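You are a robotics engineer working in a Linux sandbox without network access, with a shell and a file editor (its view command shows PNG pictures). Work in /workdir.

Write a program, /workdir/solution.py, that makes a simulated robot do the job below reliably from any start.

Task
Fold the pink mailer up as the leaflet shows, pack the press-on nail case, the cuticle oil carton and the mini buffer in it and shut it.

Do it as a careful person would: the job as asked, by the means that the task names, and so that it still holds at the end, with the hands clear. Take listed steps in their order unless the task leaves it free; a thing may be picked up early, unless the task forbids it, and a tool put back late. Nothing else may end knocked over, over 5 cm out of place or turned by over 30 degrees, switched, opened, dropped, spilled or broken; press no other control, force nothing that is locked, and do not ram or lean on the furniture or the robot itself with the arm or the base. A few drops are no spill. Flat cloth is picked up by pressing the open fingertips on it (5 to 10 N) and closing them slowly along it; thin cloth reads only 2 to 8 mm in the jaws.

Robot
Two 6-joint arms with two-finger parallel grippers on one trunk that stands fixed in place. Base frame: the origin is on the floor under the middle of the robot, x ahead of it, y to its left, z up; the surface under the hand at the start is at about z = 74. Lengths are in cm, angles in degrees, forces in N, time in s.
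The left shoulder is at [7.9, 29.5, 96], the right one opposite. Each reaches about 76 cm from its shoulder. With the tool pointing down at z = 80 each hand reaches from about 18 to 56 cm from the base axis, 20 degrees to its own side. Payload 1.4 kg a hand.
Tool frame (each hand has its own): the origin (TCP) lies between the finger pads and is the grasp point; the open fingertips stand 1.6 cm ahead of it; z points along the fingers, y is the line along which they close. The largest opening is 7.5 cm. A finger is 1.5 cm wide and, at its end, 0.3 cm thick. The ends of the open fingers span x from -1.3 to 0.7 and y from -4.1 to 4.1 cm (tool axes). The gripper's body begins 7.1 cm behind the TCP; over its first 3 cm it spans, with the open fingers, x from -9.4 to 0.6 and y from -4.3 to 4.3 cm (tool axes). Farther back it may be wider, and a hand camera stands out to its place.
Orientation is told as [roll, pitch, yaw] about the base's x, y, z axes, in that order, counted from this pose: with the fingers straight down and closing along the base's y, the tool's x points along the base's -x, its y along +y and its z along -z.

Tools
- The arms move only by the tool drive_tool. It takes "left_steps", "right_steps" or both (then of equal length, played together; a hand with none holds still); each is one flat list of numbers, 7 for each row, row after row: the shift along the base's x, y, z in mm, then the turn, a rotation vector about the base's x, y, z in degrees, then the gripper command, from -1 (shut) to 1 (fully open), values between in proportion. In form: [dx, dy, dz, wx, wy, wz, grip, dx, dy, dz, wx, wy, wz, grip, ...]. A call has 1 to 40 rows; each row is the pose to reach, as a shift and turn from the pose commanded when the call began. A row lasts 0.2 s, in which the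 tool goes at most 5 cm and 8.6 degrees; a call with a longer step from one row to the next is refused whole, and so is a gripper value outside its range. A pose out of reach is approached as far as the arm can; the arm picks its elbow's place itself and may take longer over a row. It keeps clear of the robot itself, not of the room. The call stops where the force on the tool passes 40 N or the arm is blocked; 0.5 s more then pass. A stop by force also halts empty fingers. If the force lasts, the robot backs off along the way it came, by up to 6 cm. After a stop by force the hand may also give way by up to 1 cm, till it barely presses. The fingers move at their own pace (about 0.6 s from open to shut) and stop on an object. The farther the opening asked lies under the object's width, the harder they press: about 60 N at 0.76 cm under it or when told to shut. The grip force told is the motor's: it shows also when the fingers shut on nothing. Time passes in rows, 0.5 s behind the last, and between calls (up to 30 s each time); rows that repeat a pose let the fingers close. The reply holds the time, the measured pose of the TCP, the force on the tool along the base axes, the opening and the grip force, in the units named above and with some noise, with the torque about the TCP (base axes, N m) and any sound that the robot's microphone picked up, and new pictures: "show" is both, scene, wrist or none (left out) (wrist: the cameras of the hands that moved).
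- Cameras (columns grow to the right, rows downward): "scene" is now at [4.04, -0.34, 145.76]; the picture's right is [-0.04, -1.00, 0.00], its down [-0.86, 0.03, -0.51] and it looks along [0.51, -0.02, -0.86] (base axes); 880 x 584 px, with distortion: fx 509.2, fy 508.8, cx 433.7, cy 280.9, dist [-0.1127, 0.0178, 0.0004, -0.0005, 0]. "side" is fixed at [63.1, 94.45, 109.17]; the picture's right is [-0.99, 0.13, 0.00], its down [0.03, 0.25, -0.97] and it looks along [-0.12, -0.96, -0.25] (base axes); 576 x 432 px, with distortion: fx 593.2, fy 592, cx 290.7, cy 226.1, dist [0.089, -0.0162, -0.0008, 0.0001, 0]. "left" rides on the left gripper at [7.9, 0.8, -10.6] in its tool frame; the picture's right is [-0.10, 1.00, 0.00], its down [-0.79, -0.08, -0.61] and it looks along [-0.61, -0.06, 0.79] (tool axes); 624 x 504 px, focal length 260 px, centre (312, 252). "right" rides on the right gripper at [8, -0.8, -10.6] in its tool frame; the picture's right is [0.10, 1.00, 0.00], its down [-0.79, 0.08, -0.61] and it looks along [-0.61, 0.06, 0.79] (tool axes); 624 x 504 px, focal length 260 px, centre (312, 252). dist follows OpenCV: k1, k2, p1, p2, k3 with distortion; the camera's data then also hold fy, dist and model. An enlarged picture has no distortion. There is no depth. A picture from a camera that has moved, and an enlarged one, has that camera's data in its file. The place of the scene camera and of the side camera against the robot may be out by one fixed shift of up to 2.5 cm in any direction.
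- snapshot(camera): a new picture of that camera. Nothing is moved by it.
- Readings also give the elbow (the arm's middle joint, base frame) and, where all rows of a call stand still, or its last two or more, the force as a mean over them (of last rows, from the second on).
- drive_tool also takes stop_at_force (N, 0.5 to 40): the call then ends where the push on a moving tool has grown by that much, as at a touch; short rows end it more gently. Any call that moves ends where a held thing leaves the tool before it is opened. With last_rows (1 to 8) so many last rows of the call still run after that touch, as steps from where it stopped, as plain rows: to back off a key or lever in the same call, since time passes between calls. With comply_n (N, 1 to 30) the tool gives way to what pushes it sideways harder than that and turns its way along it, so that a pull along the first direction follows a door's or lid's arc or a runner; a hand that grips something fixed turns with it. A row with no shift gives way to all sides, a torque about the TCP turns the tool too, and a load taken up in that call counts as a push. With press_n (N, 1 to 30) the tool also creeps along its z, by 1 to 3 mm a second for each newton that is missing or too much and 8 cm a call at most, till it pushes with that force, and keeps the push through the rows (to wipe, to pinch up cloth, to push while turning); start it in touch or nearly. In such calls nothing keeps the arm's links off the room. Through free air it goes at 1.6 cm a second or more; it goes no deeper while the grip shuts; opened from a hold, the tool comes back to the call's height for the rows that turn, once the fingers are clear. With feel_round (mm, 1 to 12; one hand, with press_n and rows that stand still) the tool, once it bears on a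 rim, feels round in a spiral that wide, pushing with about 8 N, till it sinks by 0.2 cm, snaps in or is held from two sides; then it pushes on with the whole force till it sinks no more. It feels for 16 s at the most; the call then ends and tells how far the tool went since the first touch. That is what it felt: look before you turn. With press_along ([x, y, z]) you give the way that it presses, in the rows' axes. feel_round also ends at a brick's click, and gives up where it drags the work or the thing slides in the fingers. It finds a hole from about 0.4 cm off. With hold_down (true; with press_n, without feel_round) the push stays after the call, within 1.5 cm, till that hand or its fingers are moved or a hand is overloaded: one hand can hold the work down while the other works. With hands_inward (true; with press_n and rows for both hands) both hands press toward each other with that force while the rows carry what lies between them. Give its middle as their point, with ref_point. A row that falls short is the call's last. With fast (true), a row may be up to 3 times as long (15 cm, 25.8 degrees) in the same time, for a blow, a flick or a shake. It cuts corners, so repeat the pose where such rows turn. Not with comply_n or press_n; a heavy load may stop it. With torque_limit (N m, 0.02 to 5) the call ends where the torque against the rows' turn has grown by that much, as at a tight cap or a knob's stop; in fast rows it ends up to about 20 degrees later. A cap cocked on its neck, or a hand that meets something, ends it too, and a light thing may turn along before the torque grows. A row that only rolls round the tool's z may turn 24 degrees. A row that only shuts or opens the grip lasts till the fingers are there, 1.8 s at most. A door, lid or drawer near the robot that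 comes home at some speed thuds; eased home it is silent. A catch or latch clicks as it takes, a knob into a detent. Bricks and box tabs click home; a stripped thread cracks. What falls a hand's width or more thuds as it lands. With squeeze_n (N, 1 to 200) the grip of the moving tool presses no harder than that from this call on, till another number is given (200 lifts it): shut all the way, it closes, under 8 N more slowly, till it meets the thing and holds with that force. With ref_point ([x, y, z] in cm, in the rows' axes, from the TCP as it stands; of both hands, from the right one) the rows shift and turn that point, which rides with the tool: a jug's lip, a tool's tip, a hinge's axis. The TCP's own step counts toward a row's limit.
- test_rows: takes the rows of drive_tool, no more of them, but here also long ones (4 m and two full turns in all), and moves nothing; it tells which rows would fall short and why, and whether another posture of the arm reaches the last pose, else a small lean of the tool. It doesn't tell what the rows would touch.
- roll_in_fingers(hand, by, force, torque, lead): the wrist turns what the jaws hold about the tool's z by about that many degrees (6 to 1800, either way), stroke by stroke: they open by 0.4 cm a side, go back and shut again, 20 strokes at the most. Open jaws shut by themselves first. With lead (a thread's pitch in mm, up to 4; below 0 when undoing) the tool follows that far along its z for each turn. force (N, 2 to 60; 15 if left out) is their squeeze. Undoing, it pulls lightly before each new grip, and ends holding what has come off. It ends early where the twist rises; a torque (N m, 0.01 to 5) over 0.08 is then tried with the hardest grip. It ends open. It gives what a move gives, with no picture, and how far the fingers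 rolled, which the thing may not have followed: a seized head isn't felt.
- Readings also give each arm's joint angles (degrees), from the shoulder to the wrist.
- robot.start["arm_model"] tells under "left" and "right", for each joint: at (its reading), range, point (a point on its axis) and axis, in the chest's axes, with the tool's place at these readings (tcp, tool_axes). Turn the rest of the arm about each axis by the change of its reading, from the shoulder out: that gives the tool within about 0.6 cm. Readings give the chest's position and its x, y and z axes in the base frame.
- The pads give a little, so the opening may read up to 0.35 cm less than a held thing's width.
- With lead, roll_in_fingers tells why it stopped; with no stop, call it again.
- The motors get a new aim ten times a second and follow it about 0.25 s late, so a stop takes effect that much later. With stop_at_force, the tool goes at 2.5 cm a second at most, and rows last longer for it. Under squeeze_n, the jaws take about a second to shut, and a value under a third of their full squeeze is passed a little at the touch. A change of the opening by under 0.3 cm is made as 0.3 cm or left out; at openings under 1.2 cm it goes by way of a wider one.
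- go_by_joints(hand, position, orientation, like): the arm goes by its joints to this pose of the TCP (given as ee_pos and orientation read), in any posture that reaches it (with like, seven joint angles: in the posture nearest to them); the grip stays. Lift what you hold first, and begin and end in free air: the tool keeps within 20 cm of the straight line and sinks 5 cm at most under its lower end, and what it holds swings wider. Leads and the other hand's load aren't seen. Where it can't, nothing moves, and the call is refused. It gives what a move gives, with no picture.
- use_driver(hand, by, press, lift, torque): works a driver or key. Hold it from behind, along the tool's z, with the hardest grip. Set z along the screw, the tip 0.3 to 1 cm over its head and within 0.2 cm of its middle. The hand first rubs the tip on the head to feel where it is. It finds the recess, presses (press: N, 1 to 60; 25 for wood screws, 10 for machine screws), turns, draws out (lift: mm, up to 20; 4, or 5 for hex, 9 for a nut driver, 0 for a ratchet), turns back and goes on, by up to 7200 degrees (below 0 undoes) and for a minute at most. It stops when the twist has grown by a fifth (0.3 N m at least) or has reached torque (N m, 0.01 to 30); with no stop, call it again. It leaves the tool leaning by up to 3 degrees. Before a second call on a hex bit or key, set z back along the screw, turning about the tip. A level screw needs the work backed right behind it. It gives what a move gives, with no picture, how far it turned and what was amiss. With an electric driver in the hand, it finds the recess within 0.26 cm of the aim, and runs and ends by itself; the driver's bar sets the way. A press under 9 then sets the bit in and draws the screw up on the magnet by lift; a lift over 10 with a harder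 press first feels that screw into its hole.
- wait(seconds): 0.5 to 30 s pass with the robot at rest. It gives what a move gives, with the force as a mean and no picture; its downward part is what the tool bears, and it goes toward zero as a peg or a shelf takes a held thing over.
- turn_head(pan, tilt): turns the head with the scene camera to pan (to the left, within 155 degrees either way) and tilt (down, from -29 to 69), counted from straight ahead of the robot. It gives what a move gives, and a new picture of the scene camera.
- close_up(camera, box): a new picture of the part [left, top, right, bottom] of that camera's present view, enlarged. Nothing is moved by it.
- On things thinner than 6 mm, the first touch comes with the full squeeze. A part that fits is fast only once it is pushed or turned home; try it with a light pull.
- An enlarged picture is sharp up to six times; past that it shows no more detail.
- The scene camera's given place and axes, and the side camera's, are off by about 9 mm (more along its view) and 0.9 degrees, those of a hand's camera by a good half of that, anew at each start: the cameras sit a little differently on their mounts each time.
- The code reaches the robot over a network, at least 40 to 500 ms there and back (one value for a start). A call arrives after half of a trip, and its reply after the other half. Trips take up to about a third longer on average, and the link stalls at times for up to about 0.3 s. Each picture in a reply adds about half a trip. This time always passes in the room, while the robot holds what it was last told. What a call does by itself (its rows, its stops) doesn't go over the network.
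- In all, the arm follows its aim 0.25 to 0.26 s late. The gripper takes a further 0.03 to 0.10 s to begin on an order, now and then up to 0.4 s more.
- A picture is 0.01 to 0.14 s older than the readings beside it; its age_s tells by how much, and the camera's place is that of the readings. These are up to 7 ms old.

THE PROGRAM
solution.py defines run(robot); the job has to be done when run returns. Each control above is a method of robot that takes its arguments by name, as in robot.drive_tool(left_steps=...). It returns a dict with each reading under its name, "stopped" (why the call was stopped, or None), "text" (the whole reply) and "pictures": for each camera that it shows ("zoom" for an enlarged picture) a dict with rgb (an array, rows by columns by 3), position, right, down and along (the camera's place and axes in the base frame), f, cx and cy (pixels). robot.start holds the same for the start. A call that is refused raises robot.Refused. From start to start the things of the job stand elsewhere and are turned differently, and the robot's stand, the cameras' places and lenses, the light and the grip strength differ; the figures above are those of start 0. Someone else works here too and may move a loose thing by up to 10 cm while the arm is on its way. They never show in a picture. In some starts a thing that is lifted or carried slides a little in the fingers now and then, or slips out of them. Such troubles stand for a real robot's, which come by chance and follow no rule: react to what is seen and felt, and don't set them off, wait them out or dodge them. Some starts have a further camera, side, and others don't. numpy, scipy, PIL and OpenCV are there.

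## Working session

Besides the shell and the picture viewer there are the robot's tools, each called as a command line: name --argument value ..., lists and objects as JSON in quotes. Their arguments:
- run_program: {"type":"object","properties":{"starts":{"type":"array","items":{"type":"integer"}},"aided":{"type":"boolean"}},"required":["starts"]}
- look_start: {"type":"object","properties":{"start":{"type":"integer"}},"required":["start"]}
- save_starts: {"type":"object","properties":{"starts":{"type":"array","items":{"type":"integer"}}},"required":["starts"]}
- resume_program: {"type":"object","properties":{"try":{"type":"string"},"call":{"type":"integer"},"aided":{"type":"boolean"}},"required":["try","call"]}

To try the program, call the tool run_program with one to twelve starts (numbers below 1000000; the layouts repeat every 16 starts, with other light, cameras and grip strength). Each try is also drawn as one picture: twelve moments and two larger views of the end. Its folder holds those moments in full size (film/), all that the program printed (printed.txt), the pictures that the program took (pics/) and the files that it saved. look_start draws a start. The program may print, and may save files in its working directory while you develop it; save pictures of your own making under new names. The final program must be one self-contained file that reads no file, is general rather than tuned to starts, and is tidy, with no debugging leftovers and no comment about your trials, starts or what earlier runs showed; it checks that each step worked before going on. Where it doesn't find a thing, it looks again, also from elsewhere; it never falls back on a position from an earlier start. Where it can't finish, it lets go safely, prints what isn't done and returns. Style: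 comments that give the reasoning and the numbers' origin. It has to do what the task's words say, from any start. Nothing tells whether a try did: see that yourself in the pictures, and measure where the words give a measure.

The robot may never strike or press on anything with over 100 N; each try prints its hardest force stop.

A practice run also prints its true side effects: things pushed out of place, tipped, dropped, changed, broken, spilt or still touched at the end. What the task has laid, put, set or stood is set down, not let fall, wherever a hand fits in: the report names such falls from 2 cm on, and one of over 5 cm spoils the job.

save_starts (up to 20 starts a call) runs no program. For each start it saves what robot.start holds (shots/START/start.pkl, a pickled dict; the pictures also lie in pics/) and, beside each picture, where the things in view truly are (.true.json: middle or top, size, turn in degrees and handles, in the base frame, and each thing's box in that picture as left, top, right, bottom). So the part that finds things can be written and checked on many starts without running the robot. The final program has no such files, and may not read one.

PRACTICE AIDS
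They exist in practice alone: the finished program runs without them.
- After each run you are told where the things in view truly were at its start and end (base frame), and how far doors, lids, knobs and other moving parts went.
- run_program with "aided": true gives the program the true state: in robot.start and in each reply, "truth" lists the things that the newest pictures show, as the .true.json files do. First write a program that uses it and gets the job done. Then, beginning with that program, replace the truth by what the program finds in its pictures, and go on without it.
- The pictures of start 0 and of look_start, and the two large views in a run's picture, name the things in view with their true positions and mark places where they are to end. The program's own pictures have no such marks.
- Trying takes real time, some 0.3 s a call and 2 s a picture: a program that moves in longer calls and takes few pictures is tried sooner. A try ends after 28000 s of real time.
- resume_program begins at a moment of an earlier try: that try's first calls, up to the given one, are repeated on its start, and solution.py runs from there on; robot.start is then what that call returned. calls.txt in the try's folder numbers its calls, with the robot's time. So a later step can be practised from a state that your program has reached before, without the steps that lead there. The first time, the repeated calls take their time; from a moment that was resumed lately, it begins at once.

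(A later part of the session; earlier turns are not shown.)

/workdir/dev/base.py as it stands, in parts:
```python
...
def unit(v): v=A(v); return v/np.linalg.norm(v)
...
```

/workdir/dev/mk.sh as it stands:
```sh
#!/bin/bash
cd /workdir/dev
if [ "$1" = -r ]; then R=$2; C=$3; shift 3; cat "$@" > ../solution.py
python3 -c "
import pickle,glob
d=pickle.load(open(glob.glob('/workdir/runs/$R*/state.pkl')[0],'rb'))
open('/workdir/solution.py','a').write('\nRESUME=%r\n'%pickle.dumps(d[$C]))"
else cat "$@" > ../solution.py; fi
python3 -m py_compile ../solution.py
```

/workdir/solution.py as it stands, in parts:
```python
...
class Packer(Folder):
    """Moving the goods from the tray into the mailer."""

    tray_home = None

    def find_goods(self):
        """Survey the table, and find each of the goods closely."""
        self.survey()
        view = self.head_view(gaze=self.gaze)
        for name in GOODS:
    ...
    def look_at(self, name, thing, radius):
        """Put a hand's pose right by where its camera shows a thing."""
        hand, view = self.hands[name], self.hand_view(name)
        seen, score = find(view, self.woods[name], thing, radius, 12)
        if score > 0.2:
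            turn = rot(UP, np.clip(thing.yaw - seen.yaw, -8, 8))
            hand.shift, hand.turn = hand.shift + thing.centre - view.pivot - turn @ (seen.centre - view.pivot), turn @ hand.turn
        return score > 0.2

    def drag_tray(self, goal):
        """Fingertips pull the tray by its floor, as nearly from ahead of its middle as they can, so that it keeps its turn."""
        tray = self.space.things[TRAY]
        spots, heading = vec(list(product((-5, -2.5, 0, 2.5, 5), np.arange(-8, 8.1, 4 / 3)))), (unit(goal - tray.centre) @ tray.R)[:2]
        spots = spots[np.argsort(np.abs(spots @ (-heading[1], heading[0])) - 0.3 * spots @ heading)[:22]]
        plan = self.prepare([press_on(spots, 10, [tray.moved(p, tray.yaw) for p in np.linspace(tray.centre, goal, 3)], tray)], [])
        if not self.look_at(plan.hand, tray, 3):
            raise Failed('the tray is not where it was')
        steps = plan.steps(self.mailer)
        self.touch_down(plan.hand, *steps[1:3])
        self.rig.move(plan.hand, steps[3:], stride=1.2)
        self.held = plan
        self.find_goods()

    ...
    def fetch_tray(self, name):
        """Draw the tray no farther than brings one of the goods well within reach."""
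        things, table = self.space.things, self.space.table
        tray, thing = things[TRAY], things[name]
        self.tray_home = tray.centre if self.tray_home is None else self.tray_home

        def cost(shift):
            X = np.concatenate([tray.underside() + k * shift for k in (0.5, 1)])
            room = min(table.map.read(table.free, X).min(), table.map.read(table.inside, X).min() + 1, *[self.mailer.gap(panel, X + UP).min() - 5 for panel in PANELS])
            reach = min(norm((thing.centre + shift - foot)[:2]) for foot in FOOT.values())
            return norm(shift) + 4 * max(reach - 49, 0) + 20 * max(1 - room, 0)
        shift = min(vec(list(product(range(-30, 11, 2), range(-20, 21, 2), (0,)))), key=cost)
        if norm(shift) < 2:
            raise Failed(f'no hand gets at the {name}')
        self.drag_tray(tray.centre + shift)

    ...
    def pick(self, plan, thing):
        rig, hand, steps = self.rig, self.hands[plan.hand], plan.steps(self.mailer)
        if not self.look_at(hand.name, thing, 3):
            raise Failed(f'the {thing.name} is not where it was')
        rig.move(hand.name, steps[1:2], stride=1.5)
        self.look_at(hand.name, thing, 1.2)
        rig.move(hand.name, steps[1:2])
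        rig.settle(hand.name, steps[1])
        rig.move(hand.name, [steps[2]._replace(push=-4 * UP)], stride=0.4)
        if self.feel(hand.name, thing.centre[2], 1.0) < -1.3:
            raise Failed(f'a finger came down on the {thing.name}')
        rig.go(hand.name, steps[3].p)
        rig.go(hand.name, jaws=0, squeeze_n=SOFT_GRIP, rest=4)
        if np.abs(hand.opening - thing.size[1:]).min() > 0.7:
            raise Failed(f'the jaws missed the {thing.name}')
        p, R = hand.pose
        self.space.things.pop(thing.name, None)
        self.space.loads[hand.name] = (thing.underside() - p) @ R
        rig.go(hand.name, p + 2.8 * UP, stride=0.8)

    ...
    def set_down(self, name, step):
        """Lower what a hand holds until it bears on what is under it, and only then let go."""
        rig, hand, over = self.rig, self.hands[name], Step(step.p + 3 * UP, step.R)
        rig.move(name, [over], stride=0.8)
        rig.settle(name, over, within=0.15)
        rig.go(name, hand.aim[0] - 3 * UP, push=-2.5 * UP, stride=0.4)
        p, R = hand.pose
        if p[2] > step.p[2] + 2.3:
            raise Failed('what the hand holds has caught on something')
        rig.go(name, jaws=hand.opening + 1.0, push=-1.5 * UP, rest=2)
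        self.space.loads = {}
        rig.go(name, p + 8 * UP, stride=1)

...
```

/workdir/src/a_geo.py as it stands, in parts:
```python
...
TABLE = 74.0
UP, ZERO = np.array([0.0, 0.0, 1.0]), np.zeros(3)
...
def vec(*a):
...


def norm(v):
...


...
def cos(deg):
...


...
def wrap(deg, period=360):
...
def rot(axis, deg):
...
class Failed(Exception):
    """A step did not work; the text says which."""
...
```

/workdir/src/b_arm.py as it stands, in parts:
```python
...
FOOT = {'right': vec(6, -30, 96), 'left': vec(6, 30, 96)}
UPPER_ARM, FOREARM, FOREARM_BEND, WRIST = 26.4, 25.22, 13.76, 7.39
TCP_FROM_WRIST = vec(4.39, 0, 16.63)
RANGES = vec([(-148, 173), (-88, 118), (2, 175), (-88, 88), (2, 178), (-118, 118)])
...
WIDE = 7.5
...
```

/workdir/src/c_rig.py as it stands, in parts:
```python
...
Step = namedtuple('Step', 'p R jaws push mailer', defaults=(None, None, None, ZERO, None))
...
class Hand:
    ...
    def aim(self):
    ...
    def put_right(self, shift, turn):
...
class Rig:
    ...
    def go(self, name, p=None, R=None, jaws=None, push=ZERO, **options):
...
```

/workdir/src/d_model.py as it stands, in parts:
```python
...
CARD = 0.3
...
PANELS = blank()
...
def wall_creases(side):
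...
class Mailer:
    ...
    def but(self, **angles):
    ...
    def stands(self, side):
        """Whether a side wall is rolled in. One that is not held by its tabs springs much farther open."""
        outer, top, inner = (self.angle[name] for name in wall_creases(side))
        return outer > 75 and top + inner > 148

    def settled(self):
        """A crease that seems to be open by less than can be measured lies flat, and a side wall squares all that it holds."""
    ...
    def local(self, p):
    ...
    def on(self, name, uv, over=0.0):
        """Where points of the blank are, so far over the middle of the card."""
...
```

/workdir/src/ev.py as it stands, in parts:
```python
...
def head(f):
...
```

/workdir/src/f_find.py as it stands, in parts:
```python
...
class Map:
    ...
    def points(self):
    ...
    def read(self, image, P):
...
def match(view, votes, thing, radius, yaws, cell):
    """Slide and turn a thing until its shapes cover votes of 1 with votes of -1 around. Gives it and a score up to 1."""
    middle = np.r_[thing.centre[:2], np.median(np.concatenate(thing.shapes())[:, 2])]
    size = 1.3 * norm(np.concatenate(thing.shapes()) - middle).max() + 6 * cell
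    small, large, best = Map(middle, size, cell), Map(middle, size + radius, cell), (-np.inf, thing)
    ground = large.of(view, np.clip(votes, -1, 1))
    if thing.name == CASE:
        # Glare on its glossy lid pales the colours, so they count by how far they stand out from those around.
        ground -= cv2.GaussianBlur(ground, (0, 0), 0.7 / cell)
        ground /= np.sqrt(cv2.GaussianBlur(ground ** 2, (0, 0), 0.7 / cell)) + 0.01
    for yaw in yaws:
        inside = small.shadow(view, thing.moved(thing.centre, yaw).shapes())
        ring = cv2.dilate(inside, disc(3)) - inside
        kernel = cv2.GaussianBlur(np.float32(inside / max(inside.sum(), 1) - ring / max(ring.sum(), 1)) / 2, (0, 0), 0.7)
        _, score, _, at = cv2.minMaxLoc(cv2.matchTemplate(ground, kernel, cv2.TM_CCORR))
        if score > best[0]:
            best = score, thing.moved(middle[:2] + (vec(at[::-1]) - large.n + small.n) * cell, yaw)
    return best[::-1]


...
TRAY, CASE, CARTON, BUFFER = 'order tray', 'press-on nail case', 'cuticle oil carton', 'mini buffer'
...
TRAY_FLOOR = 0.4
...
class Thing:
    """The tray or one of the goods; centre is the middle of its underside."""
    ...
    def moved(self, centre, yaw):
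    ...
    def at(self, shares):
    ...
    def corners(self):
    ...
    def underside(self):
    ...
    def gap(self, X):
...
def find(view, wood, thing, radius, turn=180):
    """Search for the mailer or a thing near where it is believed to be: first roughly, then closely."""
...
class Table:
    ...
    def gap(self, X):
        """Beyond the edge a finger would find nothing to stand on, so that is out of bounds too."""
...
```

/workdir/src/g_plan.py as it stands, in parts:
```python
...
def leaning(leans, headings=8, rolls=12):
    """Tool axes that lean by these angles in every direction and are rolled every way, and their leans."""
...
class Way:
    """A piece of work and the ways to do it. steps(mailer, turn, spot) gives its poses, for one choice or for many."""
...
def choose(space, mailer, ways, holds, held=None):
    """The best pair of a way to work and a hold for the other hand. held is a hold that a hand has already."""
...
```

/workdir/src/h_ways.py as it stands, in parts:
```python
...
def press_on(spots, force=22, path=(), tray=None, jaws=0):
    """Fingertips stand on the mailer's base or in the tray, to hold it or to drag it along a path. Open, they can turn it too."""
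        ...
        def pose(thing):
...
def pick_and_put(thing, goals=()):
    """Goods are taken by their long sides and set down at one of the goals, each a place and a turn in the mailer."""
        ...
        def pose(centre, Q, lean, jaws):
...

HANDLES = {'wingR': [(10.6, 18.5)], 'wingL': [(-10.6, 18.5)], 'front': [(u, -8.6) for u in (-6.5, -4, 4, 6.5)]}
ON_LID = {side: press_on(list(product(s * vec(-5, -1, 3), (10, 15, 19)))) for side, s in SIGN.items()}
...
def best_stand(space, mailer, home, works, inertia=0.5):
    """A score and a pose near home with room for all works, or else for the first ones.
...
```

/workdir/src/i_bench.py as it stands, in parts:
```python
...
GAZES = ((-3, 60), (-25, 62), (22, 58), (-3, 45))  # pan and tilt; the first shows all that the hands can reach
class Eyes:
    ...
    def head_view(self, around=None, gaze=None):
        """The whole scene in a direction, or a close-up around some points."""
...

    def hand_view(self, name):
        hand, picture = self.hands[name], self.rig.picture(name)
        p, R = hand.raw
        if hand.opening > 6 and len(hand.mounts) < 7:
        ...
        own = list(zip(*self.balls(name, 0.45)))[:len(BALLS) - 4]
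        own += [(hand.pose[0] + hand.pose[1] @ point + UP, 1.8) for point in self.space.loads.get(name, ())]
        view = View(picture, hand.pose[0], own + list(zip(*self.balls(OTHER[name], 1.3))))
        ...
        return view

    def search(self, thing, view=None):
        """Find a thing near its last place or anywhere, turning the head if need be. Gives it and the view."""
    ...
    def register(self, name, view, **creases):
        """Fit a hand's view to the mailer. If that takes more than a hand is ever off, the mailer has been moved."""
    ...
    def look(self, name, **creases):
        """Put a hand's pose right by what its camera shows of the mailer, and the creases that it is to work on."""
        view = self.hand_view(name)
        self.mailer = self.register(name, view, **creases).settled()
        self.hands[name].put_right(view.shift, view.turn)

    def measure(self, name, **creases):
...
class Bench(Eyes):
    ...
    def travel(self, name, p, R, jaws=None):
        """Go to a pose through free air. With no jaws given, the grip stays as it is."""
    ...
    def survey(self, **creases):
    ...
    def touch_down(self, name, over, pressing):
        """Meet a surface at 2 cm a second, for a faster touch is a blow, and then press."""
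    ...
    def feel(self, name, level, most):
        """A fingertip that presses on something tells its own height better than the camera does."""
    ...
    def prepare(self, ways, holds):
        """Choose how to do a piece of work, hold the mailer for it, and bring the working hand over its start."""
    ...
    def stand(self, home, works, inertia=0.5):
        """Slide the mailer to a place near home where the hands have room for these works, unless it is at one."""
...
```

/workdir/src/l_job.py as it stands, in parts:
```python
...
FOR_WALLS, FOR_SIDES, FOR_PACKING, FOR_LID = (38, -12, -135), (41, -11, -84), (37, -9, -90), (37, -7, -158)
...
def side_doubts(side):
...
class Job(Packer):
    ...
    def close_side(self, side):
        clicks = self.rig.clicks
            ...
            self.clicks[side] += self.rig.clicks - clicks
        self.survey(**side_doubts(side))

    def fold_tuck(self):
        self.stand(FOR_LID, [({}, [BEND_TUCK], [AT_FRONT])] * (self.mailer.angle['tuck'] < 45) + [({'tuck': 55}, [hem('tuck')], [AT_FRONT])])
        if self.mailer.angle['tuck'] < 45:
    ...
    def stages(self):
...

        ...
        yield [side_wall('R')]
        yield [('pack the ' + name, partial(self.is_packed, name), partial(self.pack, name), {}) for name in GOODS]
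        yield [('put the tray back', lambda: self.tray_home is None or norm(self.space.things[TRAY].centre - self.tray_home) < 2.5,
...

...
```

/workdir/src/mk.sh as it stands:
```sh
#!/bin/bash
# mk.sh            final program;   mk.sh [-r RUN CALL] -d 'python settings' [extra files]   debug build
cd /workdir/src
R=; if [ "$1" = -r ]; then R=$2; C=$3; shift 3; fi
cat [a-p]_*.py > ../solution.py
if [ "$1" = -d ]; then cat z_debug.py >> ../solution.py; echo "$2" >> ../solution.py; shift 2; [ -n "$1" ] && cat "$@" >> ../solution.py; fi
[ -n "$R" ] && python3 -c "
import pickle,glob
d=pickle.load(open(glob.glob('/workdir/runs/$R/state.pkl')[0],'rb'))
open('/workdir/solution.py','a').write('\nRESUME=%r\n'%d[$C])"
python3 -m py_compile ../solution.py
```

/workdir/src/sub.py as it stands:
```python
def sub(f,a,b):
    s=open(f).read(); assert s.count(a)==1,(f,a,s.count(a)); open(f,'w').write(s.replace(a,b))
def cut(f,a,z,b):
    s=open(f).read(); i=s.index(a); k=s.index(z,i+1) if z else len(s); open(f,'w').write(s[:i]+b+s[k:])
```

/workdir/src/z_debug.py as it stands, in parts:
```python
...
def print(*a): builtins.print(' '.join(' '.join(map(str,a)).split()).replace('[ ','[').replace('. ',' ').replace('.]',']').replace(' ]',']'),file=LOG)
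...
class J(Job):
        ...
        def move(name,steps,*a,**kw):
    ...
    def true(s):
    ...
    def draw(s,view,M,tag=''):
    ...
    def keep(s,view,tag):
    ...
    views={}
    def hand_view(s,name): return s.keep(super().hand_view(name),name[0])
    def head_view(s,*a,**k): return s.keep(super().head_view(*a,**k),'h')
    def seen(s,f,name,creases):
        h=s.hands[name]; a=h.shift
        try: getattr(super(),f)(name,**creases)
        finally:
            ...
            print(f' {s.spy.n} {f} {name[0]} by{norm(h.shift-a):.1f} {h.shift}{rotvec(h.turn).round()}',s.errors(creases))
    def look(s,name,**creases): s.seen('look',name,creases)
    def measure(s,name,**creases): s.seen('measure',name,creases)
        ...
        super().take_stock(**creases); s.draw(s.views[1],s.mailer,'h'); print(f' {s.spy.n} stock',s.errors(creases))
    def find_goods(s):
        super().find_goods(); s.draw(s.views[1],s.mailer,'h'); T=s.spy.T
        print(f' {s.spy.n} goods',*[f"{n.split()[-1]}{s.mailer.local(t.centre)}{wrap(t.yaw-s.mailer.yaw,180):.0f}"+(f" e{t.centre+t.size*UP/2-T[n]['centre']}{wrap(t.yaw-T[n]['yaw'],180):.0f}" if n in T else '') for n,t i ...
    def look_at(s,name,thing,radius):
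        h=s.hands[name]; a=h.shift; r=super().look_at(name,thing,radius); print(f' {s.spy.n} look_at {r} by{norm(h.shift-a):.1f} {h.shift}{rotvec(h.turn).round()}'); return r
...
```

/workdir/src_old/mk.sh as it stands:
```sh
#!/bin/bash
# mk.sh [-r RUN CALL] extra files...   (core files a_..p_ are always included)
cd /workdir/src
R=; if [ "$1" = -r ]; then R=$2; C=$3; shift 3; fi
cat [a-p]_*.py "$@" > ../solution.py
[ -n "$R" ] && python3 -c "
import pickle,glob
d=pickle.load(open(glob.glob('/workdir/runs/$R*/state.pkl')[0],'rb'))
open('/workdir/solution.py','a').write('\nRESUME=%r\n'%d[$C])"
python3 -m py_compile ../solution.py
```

```bash
cd /workdir/src; cat > t.py <<'E'
from sub import *
sub('d_model.py','top + inner > 148','top + inner > 140')
sub('f_find.py','''    for yaw in yaws:
        inside''','''    # Where glare or a finger leaves several places equally good, the nearest wins.
    strayed = 0.03 * (norm(large.points() - middle)[small.n:-small.n, small.n:-small.n] / radius) ** 2
    for yaw in yaws:
        inside''')
sub('f_find.py','cv2.TM_CCORR))','cv2.TM_CCORR) - strayed)')
sub('i_bench.py','def hand_view(self, name):','def hand_view(self, name, load=()):')
sub('i_bench.py','for point in self.space.loads.get(name, ())]','for point in load]')
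sub('i_bench.py','''        view = self.hand_view(name)
        self.mailer = self.register(name, view, **creases).settled()
        self.hands[name].put_right(view.shift, view.turn)
''','''        view = self.hand_view(name, self.space.loads.get(name, ()))
        self.mailer = self.register(name, view, **creases).settled()
        self.hands[name].put_right(view.shift, view.turn)
        return view
''')
sub('z_debug.py','def hand_view(s,name): return s.keep(super().hand_view(name),name[0])','def hand_view(s,name,*a): return s.keep(super().hand_view(name,*a),name[0])')
sub('z_debug.py','try: getattr(super(),f)(name,**creases)','try: return getattr(super(),f)(name,**creases)')
sub('z_debug.py',"def look(s,name,**creases): s.seen(","def look(s,name,**creases): return s.seen(")
cut('z_debug.py','    def find_goods(s):','    def look_at(',"""    def tell(s,t):
        T=s.spy.T; n=t.name
        return f"{n.split()[-1]}{s.mailer.local(t.centre)}{wrap(t.yaw-s.mailer.yaw,180):.0f}"+(f" true{s.true().local(T[n]['centre']-t.size*UP/2)}{wrap(T[n]['yaw']-s.true().yaw,180):.0f} t{T[n]['tilt']}" if n in T else '')
    def find_goods(s):
        super().find_goods(); s.draw(s.views[1],s.mailer,'h'); print(f' {s.spy.n} goods',*map(s.tell,s.space.things.values()))
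    def look_in(s,name):
        try: t=super().look_in(name); print(f' {s.spy.n} look_in',s.tell(t),name in s.packed); return t
        finally: s.draw(s.views[0],s.mailer)
    def in_hand(s,name,thing,*a):
        r=super().in_hand(name,thing,*a); print(f' {s.spy.n} in_hand',(r.centre-thing.centre)@thing.R); return r
""")
sub('h_ways.py','''HANDLES = {''','''def look_in():
    """A hand's camera looks steeply down into the mailer."""
    def steps(mailer, turn, spot):
        R = mailer.R @ turn
        yield Step(mailer.on('base', spot, 24) + 6 * R[..., 0] * (1, 1, 0) - R @ CAMERA, R, WIDE, ZERO, mailer)
    R, lean = leaning((0, 15, 30))
    aimed = R[:, 2] @ unit(-CAMERA) < -cos(47)
    return Way(steps, (R[aimed], lean[aimed] / 40), [(0, 0)])


HANDLES = {''')
sub('b_arm.py','TCP_FROM_WRIST = vec(4.39, 0, 16.63)','TCP_FROM_WRIST, CAMERA = vec(4.39, 0, 16.63), vec(8, 0, -10.6)')
sub('l_job.py',"partial(self.is_packed, name), partial","lambda name=name: name in self.packed, partial")
sub('l_job.py','''        self.survey(**side_doubts(side))
''','''        self.survey(**side_doubts(side))
        if self.clicks[side] > 1:
            self.mailer = self.mailer.but(**dict.fromkeys(wall_creases(side), 90)).settled()
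''')
E
python3 t.py
cat > k_pack.py <<'E'
# ---------------------------------------------------------------- packing

GOODS = (CASE, CARTON, BUFFER)
# Place and turn in the mailer, or their mirror image. They leave room for the fingers, the tuck flap and the wings.
PLACES = {CASE: (-2.6, 1.8, 0), CARTON: (-1.5, -2.9, 0), BUFFER: (5.7, 0.7, 90)}
SOFT_GRIP = 6


class Packer(Folder):
    """Moving the goods from the tray into the mailer."""

    def __init__(self, robot):
        super().__init__(robot)
        self.tray_home, self.packed = None, {}

    def find_goods(self):
        """Survey the table, and find each of the goods that are still to be packed closely."""
        self.survey()
        view, tray = self.head_view(gaze=self.gaze), self.space.things[TRAY]
        self.space.things = {TRAY: tray}
        for name in GOODS:
            with suppress(Failed):
                if name not in self.packed:
                    thing, view = self.search(Thing(name, tray.centre + TRAY_FLOOR * UP, 0), view if self.gaze == GAZES[0] else None)
                    around = thing.centre + 10 * vec(list(product((-1, 1), (-1, 1), (0,))))
                    self.space.things[name] = find(self.head_view(around), self.wood, thing, 2)[0]

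    def spot(self, name, view, thing, radius, turn=12):
        """A thing where a hand's view shows it, or None. Glare may leave no more of the carton than its end."""
        seen, score = find(view, self.woods[name], thing, radius, turn)
        return seen if score > (0.1 if thing.name == CARTON else 0.2) else None

    def look_at(self, name, thing, radius):
        """Put a hand's pose right by where its camera shows a thing."""
        hand, view = self.hands[name], self.hand_view(name)
        seen = self.spot(name, view, thing, radius)
        if seen:
            turn = rot(UP, np.clip(thing.yaw - seen.yaw, -8, 8))
            hand.shift, hand.turn = hand.shift + thing.centre - view.pivot - turn @ (seen.centre - view.pivot), turn @ hand.turn
        return bool(seen)

    def in_hand(self, name, thing, p, R):
        """Where a held thing would be if the hand were back at a pose. So a grip off its middle shows, and so does a slide."""
        hand, view = self.hands[name], self.hand_view(name)
        view.turn, view.shift = R @ hand.pose[1].T, p - hand.pose[0]
        if np.abs(hand.opening - thing.size[1:]).min() > 0.7:
            raise Failed(f'the {thing.name} has left the jaws')
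        return self.spot(name, view, thing, 2.5, 1) or thing

    def look_in(self, name):
        """Find one of the goods in the mailer, whose walls hide it from the head. It is packed if the lid's flaps pass it."""
        hand = self.prepare([look_in()], []).hand
        view = self.look(hand)
        thing = self.spot(hand, view, Thing(name, self.mailer.at(0, 0, CARD), 0), 9, 90)
        if not thing:
            raise Failed(f'the {name} is not to be seen')
        u, v, _ = self.mailer.local(thing.corners()).T
        self.space.things.pop(name, None)
        if self.mailer.gap('base', thing.centre) < 0.5 and ((np.abs(u).max() < 8.6 and v.min() > -5.2) or not self.can_pick(thing)):
            self.packed[name] = self.mailer.local(thing.centre)
        return thing

    def drag_tray(self, goal):
        """Fingertips pull the tray by its floor, as nearly from ahead of its middle as they can, so that it keeps its turn."""
        tray = self.space.things[TRAY]
        spots, heading = vec(list(product((-5, -2.5, 0, 2.5, 5), np.arange(-8, 8.1, 4 / 3)))), (unit(goal - tray.centre) @ tray.R)[:2]
        spots = spots[np.argsort(np.abs(spots @ (-heading[1], heading[0])) - 0.3 * spots @ heading)[:22]]
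        plan = self.prepare([press_on(spots, 10, [tray.moved(p, tray.yaw) for p in np.linspace(tray.centre, goal, 3)], tray)], [])
        if not self.look_at(plan.hand, tray, 3):
            raise Failed('the tray is not where it was')
        steps = plan.steps(self.mailer)
        self.touch_down(plan.hand, *steps[1:3])
        self.rig.move(plan.hand, steps[3:], stride=1.2)
        self.held = plan
        self.find_goods()

    def can_pick(self, thing):
        plan = choose(self.space, self.mailer, [pick_and_put(thing)], [])
        return plan and plan.room > 0.8

    def fetch_tray(self, name, radius):
        """Draw the tray no farther than brings one of the goods within a radius of a shoulder."""
        things, table = self.space.things, self.space.table
        tray, thing = things[TRAY], things[name]
        self.tray_home = tray.centre if self.tray_home is None else self.tray_home

        def cost(shift):
            X = np.concatenate([tray.underside() + k * shift for k in (0.5, 1)])
            room = min(table.map.read(table.free, X).min(), table.map.read(table.inside, X).min() + 1,
                       *[self.mailer.gap(panel, X + UP).min() - 5 for panel in PANELS])
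            reach = min(norm((thing.centre + shift - foot)[:2]) for foot in FOOT.values())
            return norm(shift) + 4 * max(reach - radius, 0) + 20 * max(1 - room, 0)
        shift = min(vec(list(product(range(-30, 11, 2), range(-20, 21, 2), (0,)))), key=cost)
        if norm(shift) < 2 or tray.gap(thing.centre) > 0:
            raise Failed(f'no hand gets at the {name}')
        self.drag_tray(tray.centre + shift)

    def goals_for(self, name):
        u, v, yaw = PLACES[name]
        sides = [np.sign(self.packed[CASE][0] * PLACES[CASE][0])] if CASE in self.packed else (1, -1)
        return [(side * u, v, yaw + half) for side in sides for half in (0, 180)]

    def lower(self, name, step, heights, push):
        """Come down to a pose. Friction sends the hand sideways as it sets off, so it is put right on the way."""
        hand = self.hands[name]
        self.rig.move(name, [Step(step.p + heights[0] * UP, step.R)], stride=0.8)
        for height in heights[1:]:
            self.rig.go(name, hand.aim[0] + np.clip(step.p - hand.pose[0], -1, 1) * (1, 1, 0) + (step.p[2] + height - hand.pose[0][2]) * UP,
                        push=-push * UP * (height == 0), stride=0.4)

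    def pick(self, plan, thing):
        """Gives the pose in which the jaws closed."""
        rig, hand, steps = self.rig, self.hands[plan.hand], plan.steps(self.mailer)
        seen = self.look_at(hand.name, thing, 3)
        rig.move(hand.name, steps[1:2], stride=1.5)
        if not self.look_at(hand.name, thing, 2 if seen else 3):
            raise Failed(f'the {thing.name} is not where it was')
        self.lower(hand.name, steps[2], (2.3, 1.8, 0), 3)
        if self.feel(hand.name, thing.centre[2], 1.0) < -1.3:
            raise Failed(f'a finger came down on the {thing.name}')
        rig.go(hand.name, hand.aim[0] + (steps[3].p[2] + 0.1 - hand.aim[0][2]) * UP)
        rig.go(hand.name, jaws=0, squeeze_n=SOFT_GRIP, rest=4)
        if np.abs(hand.opening - thing.size[1:]).min() > 0.7:
            raise Failed(f'the jaws missed the {thing.name}')
        p, R = hand.pose
        self.space.things.pop(thing.name, None)
        self.space.loads[hand.name] = (thing.underside() - p) @ R
        rig.go(hand.name, p + 2.8 * UP, stride=0.8)
        return p, R

    def put(self, plan, thing, p, R):
        hand, steps = self.hands[plan.hand], plan.steps(self.mailer)
        # It stays low until it is beside the mailer, so that it would not fall far.
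        beside = self.mailer.at(19 * np.sign(self.mailer.local(p)[0]), -1, steps[5].p[2] - TABLE)
        if self.space.room(hand.name, beside[None], steps[4].R[None], hand.opening, self.mailer)[0] > 1 and norm(p - self.mailer.centre) > 22:
            self.travel(hand.name, beside, steps[4].R)
        self.travel(hand.name, steps[4].p, steps[4].R)
        self.look(hand.name)
        off = (self.in_hand(hand.name, thing, p, R).centre - p) @ R - (thing.centre - steps[3].p) @ steps[3].R
        step = Step(steps[6].p - steps[6].R @ (off * (1, 0, 1)), steps[6].R)
        self.rig.go(hand.name, step.p + 7.2 * UP, step.R)
        self.set_down(hand.name, step)

    def set_down(self, name, step):
        """Lower what a hand holds until it bears on what is under it, and only then let go."""
        rig, hand = self.rig, self.hands[name]
        self.lower(name, step, (3.2, 2.2, 0), 2.5)
        if hand.pose[0][2] > step.p[2] + 2.3:
            raise Failed('what the hand holds has caught on something')
        rig.go(name, jaws=hand.opening + 1.0, push=-1.5 * UP, rest=2)
        self.space.loads = {}
        rig.go(name, hand.aim[0] + 8 * UP, stride=1)

    def pack(self, name):
        self.find_goods()
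        thing = self.space.things.get(name)
        if not thing or self.mailer.gap('base', thing.centre) < 0.5:
            thing = self.look_in(name)
        if name in self.packed:
            return
        way = pick_and_put(thing, self.goals_for(name))
        if self.mailer.gap('base', thing.centre) > 0.5:
            if not self.can_pick(thing):
                return self.fetch_tray(name, 49)
            if best_stand(self.space, self.mailer, FOR_PACKING, [({}, [way], [])])[0] < -2:
                return self.fetch_tray(name, 44)
            self.stand(FOR_PACKING, [({}, [way], [])])
        plan = self.prepare([way], [])
        p, R = self.pick(plan, thing)
        try:
            self.put(plan, thing, p, R)
        except Failed:
            if self.space.loads and self.hands[plan.hand].opening > 1:
                self.travel(plan.hand, p + 3.2 * UP, R)
                self.set_down(plan.hand, Step(p, R))
            raise
        self.look_in(name)


E
cat dry.py; cat dry.txt
```

```text
from lib import *
from multiprocessing import Pool
import glob
class D(Job):
    def __init__(s,n):
        s.out=f'{n}:'; s.clicks,s.presses,s.flips=(dict.fromkeys(SIGN,0) for _ in range(3)); s.rig=type('R',(),{'clicks':0})
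        f=sorted(glob.glob(f'/workdir/runs/1??_start{n}/view0003h.pkl'))
        v=view(None,f[-1]) if f else headview(shot(n)); v.turn,v.shift=np.eye(3),ZERO; w=wood_colour(v)
        M=fit(v,find(v,w,Mailer((45,-5),0),40)[0],turn=.6,shift=1.5,place=9,yaw=9)[0]; tray=find(v,w,Thing(TRAY,vec(55,5,TABLE),0),40,90)[0]
        s.mailer=M; s.space=Space(); s.space.table=Table(v,w,M,tray); s.space.things={TRAY:tray}
        s.goods={k:find(v,w,Thing(k,tray.centre+TRAY_FLOOR*UP,0),13)[0] for k in GOODS}
    def set(s,tag,ways,holds,**a):
        p=s.plan(ways,holds); s.out+=f' {tag}'+(f'={p.room:.1f}' if p.room<.8 else ''); s.mailer=s.mailer.but(**a).settled(); return p
    def survey(s,**k): pass
    def let_go(s): pass
    def park(s,n): pass
    def hold(s,plan): M=s.mailer=s.mailer.moved(plan.steps(s.mailer)[-1].mailer.centre,plan.steps(s.mailer)[-1].mailer.yaw); s.out+=f' {plan.hand[0]}{"" if plan.way.pinched else "p"}({M.centre[0]:.0f},{M.centre[1]:.0f},{M.yaw:.0f})'
    def flip(s,n,h,f): s.set('f'+n[-1],[flip_up(n,f)],h,**{n:17})
    def sweep(s,w,n,h):
        p=s.plan(w,h); s.set(n[0]+n[-1],w,h,**{n:82 if n=='front' else 93 if p.way is w[0] else 48})
    def back_wall(s): s.set('Z',Z_FOLDS,[BY_BACK],back=58,lid=-58)
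    def swing(s,n,h): s.set(n[0]+n[-1],[swing_in(n)],h,**{n:92})
    def side_wall(s,k,h): s.set('S'+k,[roll_over(k)],h,**dict.fromkeys(wall_creases(k),90)); s.rig.clicks+=2
    def find_goods(s): s.space.things.update(s.goods)
    def prepare(s,w,h): return s.set('P',w,h)
    def pick(s,*a): pass
    def put(s,plan,t): g=plan.way.spot[plan.i]; s.goods[t.name]=t.moved(s.mailer.at(*g[2:4],CARD),s.mailer.yaw+g[4])
    def look_at(s,*a): return False
    def drag_tray(s,goal):
        try: super().drag_tray(goal)
        except Failed as e:
            if 'room' in str(e): raise
        t=s.space.things[TRAY]; d=goal-t.centre; s.out+=f'tray{d[:2].round()}'
        for k,g in s.goods.items():
            if not s.is_packed(k): s.goods[k]=g.moved(g.centre+d,g.yaw)
        s.space.things[TRAY]=t.moved(goal,t.yaw); s.find_goods()
    def bend_tuck(s): s.set('T',[BEND_TUCK],[AT_FRONT],tuck=55)
    def hem(s,n): s.set('H',[hem(n)],[AT_FRONT],tuck=95)
    def shut(s): s.set('C',[tuck_in()],[])
    def attempt(s,text,work,c):
        try: work()
        except Failed as e: s.out+=f' FAIL[{text}: {e}]'; raise
def dry(n):
    d=D(n); t0=time.time()
    try:
        for st in d.stages(): d.finish(st)
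    except Failed: pass
    return d.out+f' {time.time()-t0:.0f}s'
if __name__=='__main__':
    with Pool(2) as P:
        for o in P.imap(dry,[int(a) for a in sys.argv[1:]] or range(15)): print(o,flush=True)
5: rp(28,-12,-100) fL wL wL r(31,-12,-140) fR wR r(34,-12,-180) Z r(31,-12,-130) ft=0.3 l(37,-9,-80) fR bR fL bL SL l(40,-6,-100) SR P P P r(31,-3,-160) T H C 582s
6: rp(37,-12,-120) fR wR r(28,-15,-80) fL wL r(37,-15,-140) Z ft r(40,-18,-90) fR bR fL bL SL SR Ptray[-14.   4.] P r(37,-9,-90) P r(46,-12,-100) P=0.4 P r(37,-9,-90) P r(31,-12,-50) r(37,-30,-100) P=0.7 P r(37,-9,-90) P P P Ptray[14. -4.] r(37,-6,-160) T H C 155s
7: rp(34,-21,-80) fR wR r(34,-27,-50) fL wL r(37,-18,-170) Z ft r(40,-24,-80) fR bR fL bL=0.6 SL=0.6 SR P P P r(34,-9,-160) T H C 209s
8: rp(31,-12,-120) fR wR r(22,-15,-90) fL wL wL r(37,-21,-90) Z ft=0.3 fR bR fL bL SL=0.7 r(37,-6,-90) SR FAIL[pack the press-on nail case: the hands have no room] 211s
9: rp(37,-18,-90) fR wR r(37,-18,-70) fL wL wL r(40,-15,-170) Z ft r(37,-21,-90) fR bR r(46,-18,-100) fL bL SL SR P P P r(40,-6,-160) T H C 148s
11: rp(28,-3,-190) fL wL wL r(28,-6,-130) fR wR r(31,-9,-110) Z r(34,-3,-110) ft=0.3 l(40,-9,-80) fR bR fL bL SL l(40,-3,-100) SR=0.4 P P FAIL[pack the mini buffer: the hands have no room] 462s
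12: rp(31,-9,-100) fL wL wL fR wR r(37,-12,-170) Z ft r(40,-12,-90) fR bR fL bL SL r(40,-12,-100) SR Ptray[-12.   4.] P P P Ptray[12. -4.] r(37,-6,-160) T H C 122s
13: fR wR r(31,-12,-80) fL wL r(37,-12,-170) Z ft r(40,-12,-90) fR bR fL bL SL SR P P P r(37,-6,-160) T H C 132s
14: fR wR r(25,-15,-90) fL wL r(37,-12,-170) Z ft r(37,-21,-90) fR bR r(40,-21,-90) fL bL SL SR P P P r(37,-6,-160) T H C 155s
```

```bash
cd /workdir/src; sed -i "s/mailer.on('base', spot, 24) + 6 \* R/mailer.on('base', spot, 24) + 8 * R/; s/< -cos(47)/< -cos(43)/" h_ways.py; ./mk.sh -r 111_start2 449 -d 'K0=7; TRIES=3; MAX_TIME=1800'; ls ../runs/102_start8/pics 2>/dev/null | head -3
```

```text
(no output)
```

run_program --starts '[]'

```text
refused: 1 to 12 whole numbers below 1000000
```

resume_program --try "111_start2" --call 449 --aided true

```text
start 2: the program ran to its end; ended at 1391 s after 185 calls; force stops 0; side effects: none; picture: runs/114_start2/film.png
truly, at the start (base frame, cm): pink mailer middle [44.9, -24.7, 74.1], turned -71.0 degrees; press-on nail case middle [50.2, 27.5, 75.2], turned -43.0 degrees; pink mailer inside top [45.3, -24.6, 74.3], turned -71.0 degrees; cuticle oil carton middle [45.3, 22.3, 75.2], turned -43.0 degrees; mini buffer middle [41.4, 18.2, 75.2], turned -43.0 degrees; pink mailer left front ear middle [32.5, -16.2, 74.1], turned to -0.0 degrees (shut 90.0, open 0.0); pink mailer left outer wall middle [40.6, -12.4, 74.1], turned to -0.0 degrees (shut 90.0, open 0.0); pink mailer front wall middle [36.4, -27.7, 74.1], turned to 0.0 degrees (shut 90.0, open 0.0); pink mailer left wall top middle [39.5, -9.1, 74.1], turned to 0.0 degrees (shut 90.0, open 0.0); pink mailer left inner wall middle [38.4, -5.9, 74.1],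 turned to 0.0 degrees (shut 90.0, open 0.0); pink mailer left back ear middle [49.3, -10.3, 74.1], turned to 0.0 degrees (shut 90.0, open 0.0); pink mailer back wall middle [53.5, -21.7, 74.1], turned to -0.0 degrees (shut 90.0, open 0.0); cream order tray middle [46.1, 23.1, 74.6], turned -43.0 degrees; pink mailer right front ear middle [40.5, -39.1, 74.1], turned to -0.0 degrees (shut 90.0, open 0.0); pink mailer right outer wall middle [49.2, -37.0, 74.1], turned to -0.0 degrees (shut 90.0, open 0.0); pink mailer left lid wing middle [58.3, -8.3, 74.1], turned to 0.0 degrees (shut 90.0, open 0.0)
truly, at the end (base frame, cm): pink mailer middle [28.8, 10.7, 79.0], turned -171.0 degrees; press-on nail case middle [31.1, 8.5, 76.9], turned -171.0 degrees; pink mailer inside top [28.8, 10.4, 78.8], turned -171.0 degrees; cuticle oil carton middle [30.1, 10.3, 79.9], turned -171.0 degrees; mini buffer middle [23.2, 7.9, 77.9], turned -81.0 degrees; pink mailer front wall middle [28.7, 11.3, 85.7], turned to 89.7 degrees (shut 90.0, open 0.0); pink mailer left front ear middle [38.3, 11.5, 83.4], turned to 89.5 degrees (shut 90.0, open 0.0); cream order tray middle [47.3, 24.3, 74.6], turned -44.0 degrees
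truly, parts that move: pink mailer left front ear turns from 90 (shut) to 0 (open) degrees: -0 at the start, -0 to 89.5 on the way, 89.5 at the end; pink mailer left outer wall turns from 90 (shut) to 0 (open) degrees: -0 at the start, -0 to 89.6 on the way, 89.6 at the end; pink mailer front wall turns from 90 (shut) to 0 (open) degrees: 0 at the start, 0 to 90.3 on the way, 89.7 at the end; pink mailer left wall top turns from 90 (shut) to 0 (open) degrees: 0 at the start, 0 to 84.5 on the way, 84.3 at the end; pink mailer left inner wall turns from 90 (shut) to 0 (open) degrees: 0 at the start, 0 to 95 on the way, 95 at the end; pink mailer left back ear turns from 90 (shut) to 0 (open) degrees: 0 at the start, 0 to 89.5 on the way, 89.5 at the end; pink mailer back wall turns from 90 (shut) to 0 (open) degrees: -0 at the start, -0 to 91.2 on the way, 90.2 at the end; pink mailer right front ear turns from 90 (shut) to 0 (open) degrees: -0 at the start, -0 to 89.5 on the way, 89.5 at the end
Not done: shut the lid.
```

```bash
cd /workdir/src; sed -i 's/ topR~[^ ]*//' lg; cat lg; ./lg 114_start2 | sed -E 's/ (top|inner)[RL]~90\/[0-9]+//g'
```

```text
#!/bin/bash
# lg RUN [from [to]] : log without routine looks
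awk -v a=${2:-0} -v b=${3:-99999} '{n=($1=="=="||$1==">>")?$2:$1; if(n+0>0)m=n+0} m>=a&&m<=b' /workdir/runs/$1/log.txt | grep -vE "^[0-9]+ (feel|look . by[01]\.. [^~{]*$)" | sed -E 's/ hand out of reach.*row [0-9]+://; s/ by([0-9.]+) \[[^]]*\]\[[^]]*\]/ \1/; s/ d\[[^]]*\]-?[0-2]( |$)/ /; s/(PLAN [a-z_]+ [-0-9.]+ .) .*(\| .).*/\1\2/; s/\(([0-9]+)s, t=[0-9]+\)/\1s/' | cut -c1-${W:-150}
== 449 pack the press-on nail case 0s
451 stock {back=89 lid=-63 fearR=90 bearR=90 topR=82 innerR=97 fearL=90 topL=84 innerL=95 x=47.3 y=-16.3 yaw=-75}
455 goods tray[-38.3 9 0]32 case[-41.4 13.9 0.4]32 true[-41.6 14.1 0.4]32 t0 carton[-37.6 7.9 0.4]32 true[-37.8 8.1 0.4]32 t0 buffer[-34.7 3.2 0.4]33 
455 PLAN pick_and_put 1.5 l [0 16 -2.6 1.8 0] z[0.5 0.2 -0.8] x[-0.9 0.1 -0.5]
457 look_at True 0.4
459 look_at True 0.6
468 look l 0.1 
469 in_hand [-0.1 0.1 0]
475 PLAN look_in 2.5 r [0 0] z[0 0 -1] x[1 -0 0]
478 look r 0.5 
478 look_in case[-1.9 1.7 0.3]-0 true[-1.8 1.6 0.3]-1 t0 True
== 478 pack the cuticle oil carton 69s
481 stock 
484 goods tray[-38.3 8.9 0]32 carton[-37.6 7.9 0.4]32 true[-37.8 8.1 0.4]32 t0 buffer[-34.6 3.2 0.4]33 true[-34.9 3.2 0.4]32 t0
486 look r 0.7 front~90/90 
490 grip front 0.2
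496 stock {x=38.1 y=-9.7 yaw=-91}
496 PLAN pick_and_put 2.0 l [0 16 -1.5 -2.9 180] z[0.5 -0.2 -0.8] x[-0.9 -0.1 -0.5]
498 look_at True 0.4
500 look_at True 0.3
509 look l 0.5 
510 in_hand [0.1 -0.2 0]
516 PLAN look_in 2.5 r [0 0] z[0 0 -1] x[1 0 0]
519 look r 0.4 
519 look_in carton[-1.2 -3.8 0.3]0 true[-1 -3.7 0.2]0 t0 True
== 519 pack the mini buffer 177s
522 stock 
524 goods tray[-32.9 7.9 0]48 buffer[-27.7 3.1 0.4]48 true[-28 3 0.4]48 t0
524 PLAN pick_and_put 1.8 l [0 16 5.7 0.7 270] z[0.2 0.5 -0.8] x[0.1 -0.9 -0.5]
526 look_at True 0.4
528 look_at True 0.5
537 look l 0.3 
538 in_hand [-0.3 0.6 0]
544 PLAN look_in 2.5 r [0 0] z[0 0 -1] x[1 -0 0]
547 look r 0.7 wingL~103/88 {wingL=88}
547 look_in buffer[5.3 1.4 0.3]89 true[5.5 1.2 0.3]88 t0 True
== 547 fold the tuck flap 247s
549 look r 0.6 front~90/90 wingL~99/88 
552 grip front 0.2
558 stock {yaw=-161}
560 look l 0.6 front~90/90 
563 grip front 0.2
569 stock {x=37.3 y=-7.4}
569 PLAN carry 1.6 r| l
571 look l 0.6 front~90/90 
574 grip front 0.2
576 look r 0.7 lid~-65/-63 tuck~0/0 
580 grip tuck 0.2
590 measure r 1.0 lid~-56/-54 tuck~72/74 {lid=-54 tuck=74}
590 PLAN hem 2.5 r| l
592 look r 0.6 lid~-54/-54 tuck~73/74 
595-600 follow tuck 137/142 [-2 5.6 -0.2] {lid=-60 tuck=142}
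605 measure r 0.4 lid~-56/-57 tuck~93/92 {lid=-57 tuck=92}
== 605 shut the lid 427s
605 PLAN tuck_in 2.4 r [4.4 5.2] z[-0.3 -0.1 -1] x[1 -0 -0.3]
610 look r 0.4 lid~-57/-57 tuck~96/92 
615 look r 3.0 lid~46/-61 tuck~108/92 {lid=-61 x=33.5 y=5.2}
628 stock lid~72/-50 tuck~53/92 wingR~78/86 {lid=-50 x=28.8 y=10.7 yaw=-171 TILT 57}
== 628 shut the lid 502s
Trying to shut the lid: the hands have no room.
630 stock lid~62/-50 tuck~52/92 wingR~79/86 d[-0.5 -11.7]-92 {TILT 57}
== 630 shut the lid 514s
Trying to shut the lid: no hand can slide the mailer to where there is room.
632 stock lid~62/-50 tuck~48/92 d[-1.2 -12.2]-84 {TILT 57}
634 stock lid~62/-50 tuck~48/92 d[-1.2 -12.2]-85 {TILT 57}
Not done: shut the lid.
```

View /workdir/runs/114_start2/film.png

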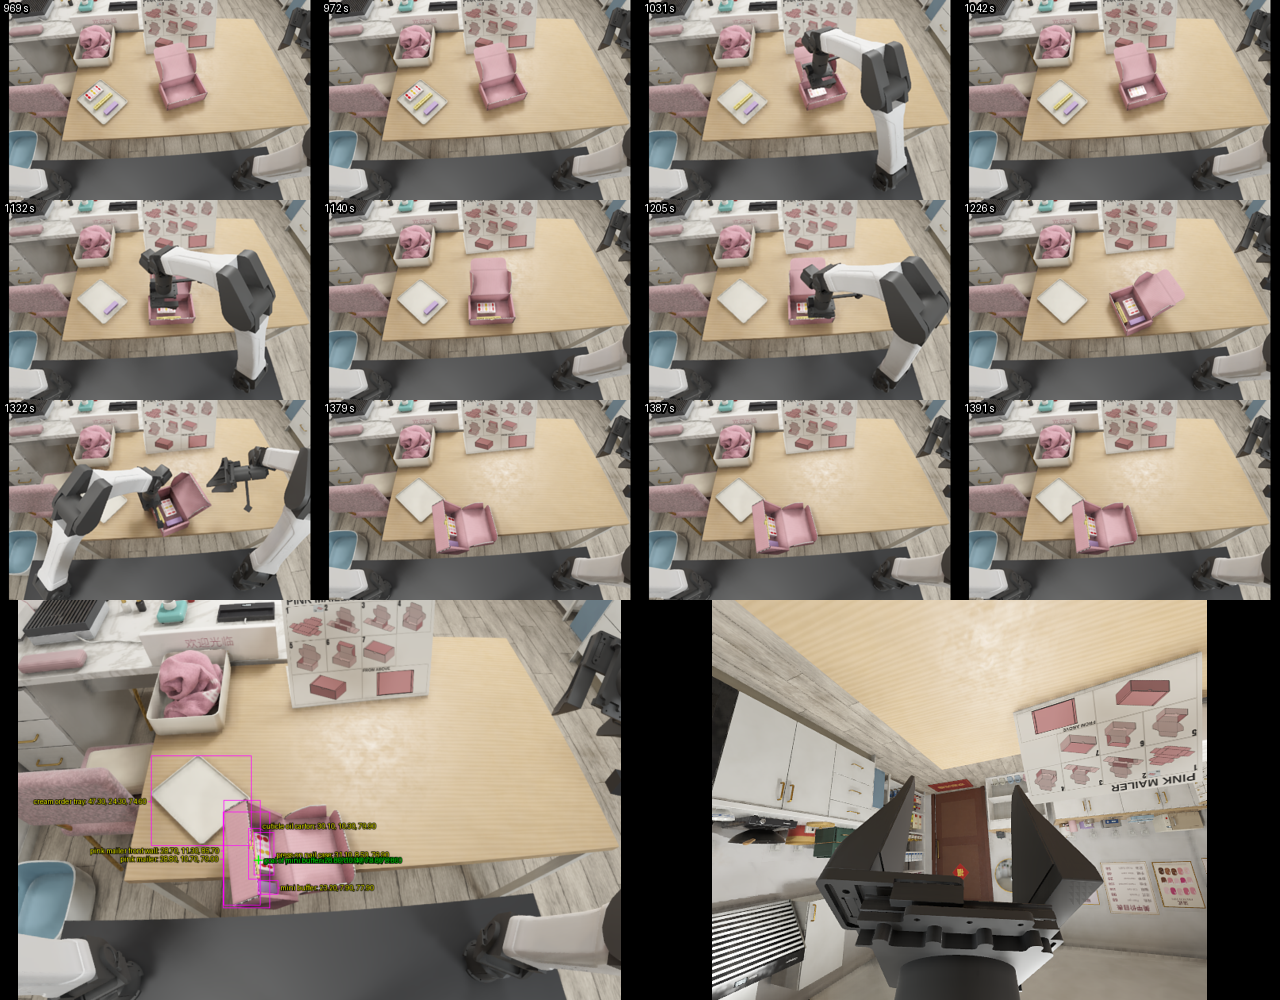

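```bash
cd /workdir; ls; ls dev | tr '\n' ' '; grep -l "tuck_in" -r runs/*/solution.py dev/* 2>/dev/null | tr '\n' ' '; cd src; ./tr 114_start2 605 626
```

```text
__pycache__
dev
pics
runs
shots
solution.py
src
src_old
start0
v
base.py e1.py e2.py e3.py e4.py e5.py e6.py e7.py e8.py fl.py kin.py lib.py mk.sh model.py mont.py prim.py rect.py see.py t.py top.py runs/085_start3/solution.py runs/086_start3/solution.py runs/087_start3/solution.py runs/088_start3/solution.py runs/089_start3/solution.py runs/090_start3/solution.py runs/091_start3/solution.py runs/092_start3/solution.py runs/093_start3/solution.py runs/094_start3/solution.py runs/095_start3/solution.py runs/096_start3/solution.py runs/097_start3/solution.py runs/098_start3/solution.py runs/099_start3/solution.py runs/100_start3/solution.py runs/102_start0/solution.py runs/102_start1/solution.py runs/102_start11/solution.py runs/102_start12/solution.py runs/102_start14/solution.py runs/102_start2/solution.py runs/102_start3/solution.py runs/102_start4/solution.py runs/102_start5/solution.py runs/102_start6/solution.py runs/102_start7/solution.py runs/102_start8/solution.py runs/103_start2/solution.py runs/103_start3/solution.py runs/103_start5/solution.py runs/104_start2/solution.py runs/105_start2/solution.py runs/106_start2/solution.py runs/107_start2/solution.py runs/108_start13/solution.py runs/108_start5/solution.py runs/108_start9/solution.py runs/109_start0/solution.py runs/109_start13/solution.py runs/109_start2/solution.py runs/109_start3/solution.py runs/109_start5/solution.py runs/109_start9/solution.py runs/110_start9/solution.py runs/111_start0/solution.py runs/111_start10/solution.py runs/111_start13/solution.py runs/111_start2/solution.py runs/111_start3/solution.py runs/111_start5/solution.py runs/111_start7/solution.py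 runs/111_start9/solution.py runs/112_start2/solution.py runs/113_start2/solution.py runs/114_start2/solution.py 606 l tip[-4 -5.9 2.7] lag[-0 0 0.1] [0 0 0] push[0 0 0] F[-1 2 3] o2.99
607 l tip[-2.4 -6.1 8.3] lag[0 0.3 0.3] [0 1 -0] push[0 0 0] F[0 -2 -3] o3.03
608 l tip[-18 -49.5 37.3] lag[-0.2 -0 0.2] [-0 0 0] push[0 0 0] F[-1 1 -1] o7.48
609 r tip[1.6 18.5 18.8] lag[-0 -0.3 0.3] [0 1 0] push[0 0 0] F[6 -4 -1] o4.86
611 r tip[0.4 16.2 15.7] lag[0.1 -0.4 0.2] [-0 0 0] push[0 0 0] F[-4 4 0] o4.86
612 r tip[0.3 15.9 15.5] lag[0.3 -0.5 0.7] [-0 1 1] push[0 0 0] F[-6 6 0] o4.86
613 r tip[0.7 15.6 15.8] lag[0 -0.4 0.7] [0 1 0] push[0 0 0] F[-6 5 0] o4.86
614 r tip[-0.1 -1.4 10] lag[0.1 0.1 0.7] [1 1 0] push[-0 -1 -1] F[7 3 -0] o6.29
616 r tip[-0.7 -1 10.2] lag[0.7 0 -0.1] [1 -1 1] push[-0 -2 -2] F[1 4 7] o5.34
617 r tip[-0.7 -1.4 10.9] lag[0.6 -0 -1.8] [2 -1 0] push[0 -2 -2] F[6 7 13] o5.41
618 r tip[-0.6 -1.9 11.7] lag[0.6 0.2 -3.5] [2 -1 -1] push[-0 -1 -3] F[7 6 21] o5.41
619 r tip[-0.6 -2.1 12.1] lag[0.6 0.3 -4.7] [1 -1 -1] push[-0 -1 -3] F[7 4 25] o5.51
620 r tip[-0.8 -1.1 10.1] lag[0.7 -1.5 -2.9] [-3 -2 0] push[0 -1 -3] F[0 2 17] o6.32
621 r tip[-0.8 -1 8.7] lag[0.8 -1.9 -1.5] [-3 -2 1] push[-0 -1 -4] F[-2 1 9] o6.32
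622 r tip[0.2 -1.8 5.9] lag[-0.2 -1.2 0.9] [-2 1 1] push[-0 0 -8] F[0 -0 3] o6.12
623 r tip[2.6 -1 4] lag[-2.4 -1.9 2.8] [-3 5 0] push[0 0 -15] F[1 0 2] o6.12
624 r tip[4.8 -0.2 2.1] lag[-4.5 -2.6 4.6] [-4 10 0] push[0 0 -26] F[-2 -0 6] o6.12
625 r tip[4.6 0.3 12.6] lag[0.2 -0.5 0.5] [-1 0 -0] push[0 0 0] F[1 -0 -5] o6.12
626 r tip[11.5 36 37.1] lag[0.1 -0.1 0.3] [0 0 -0] push[0 0 0] F[-1 -2 -4] o7.51
```

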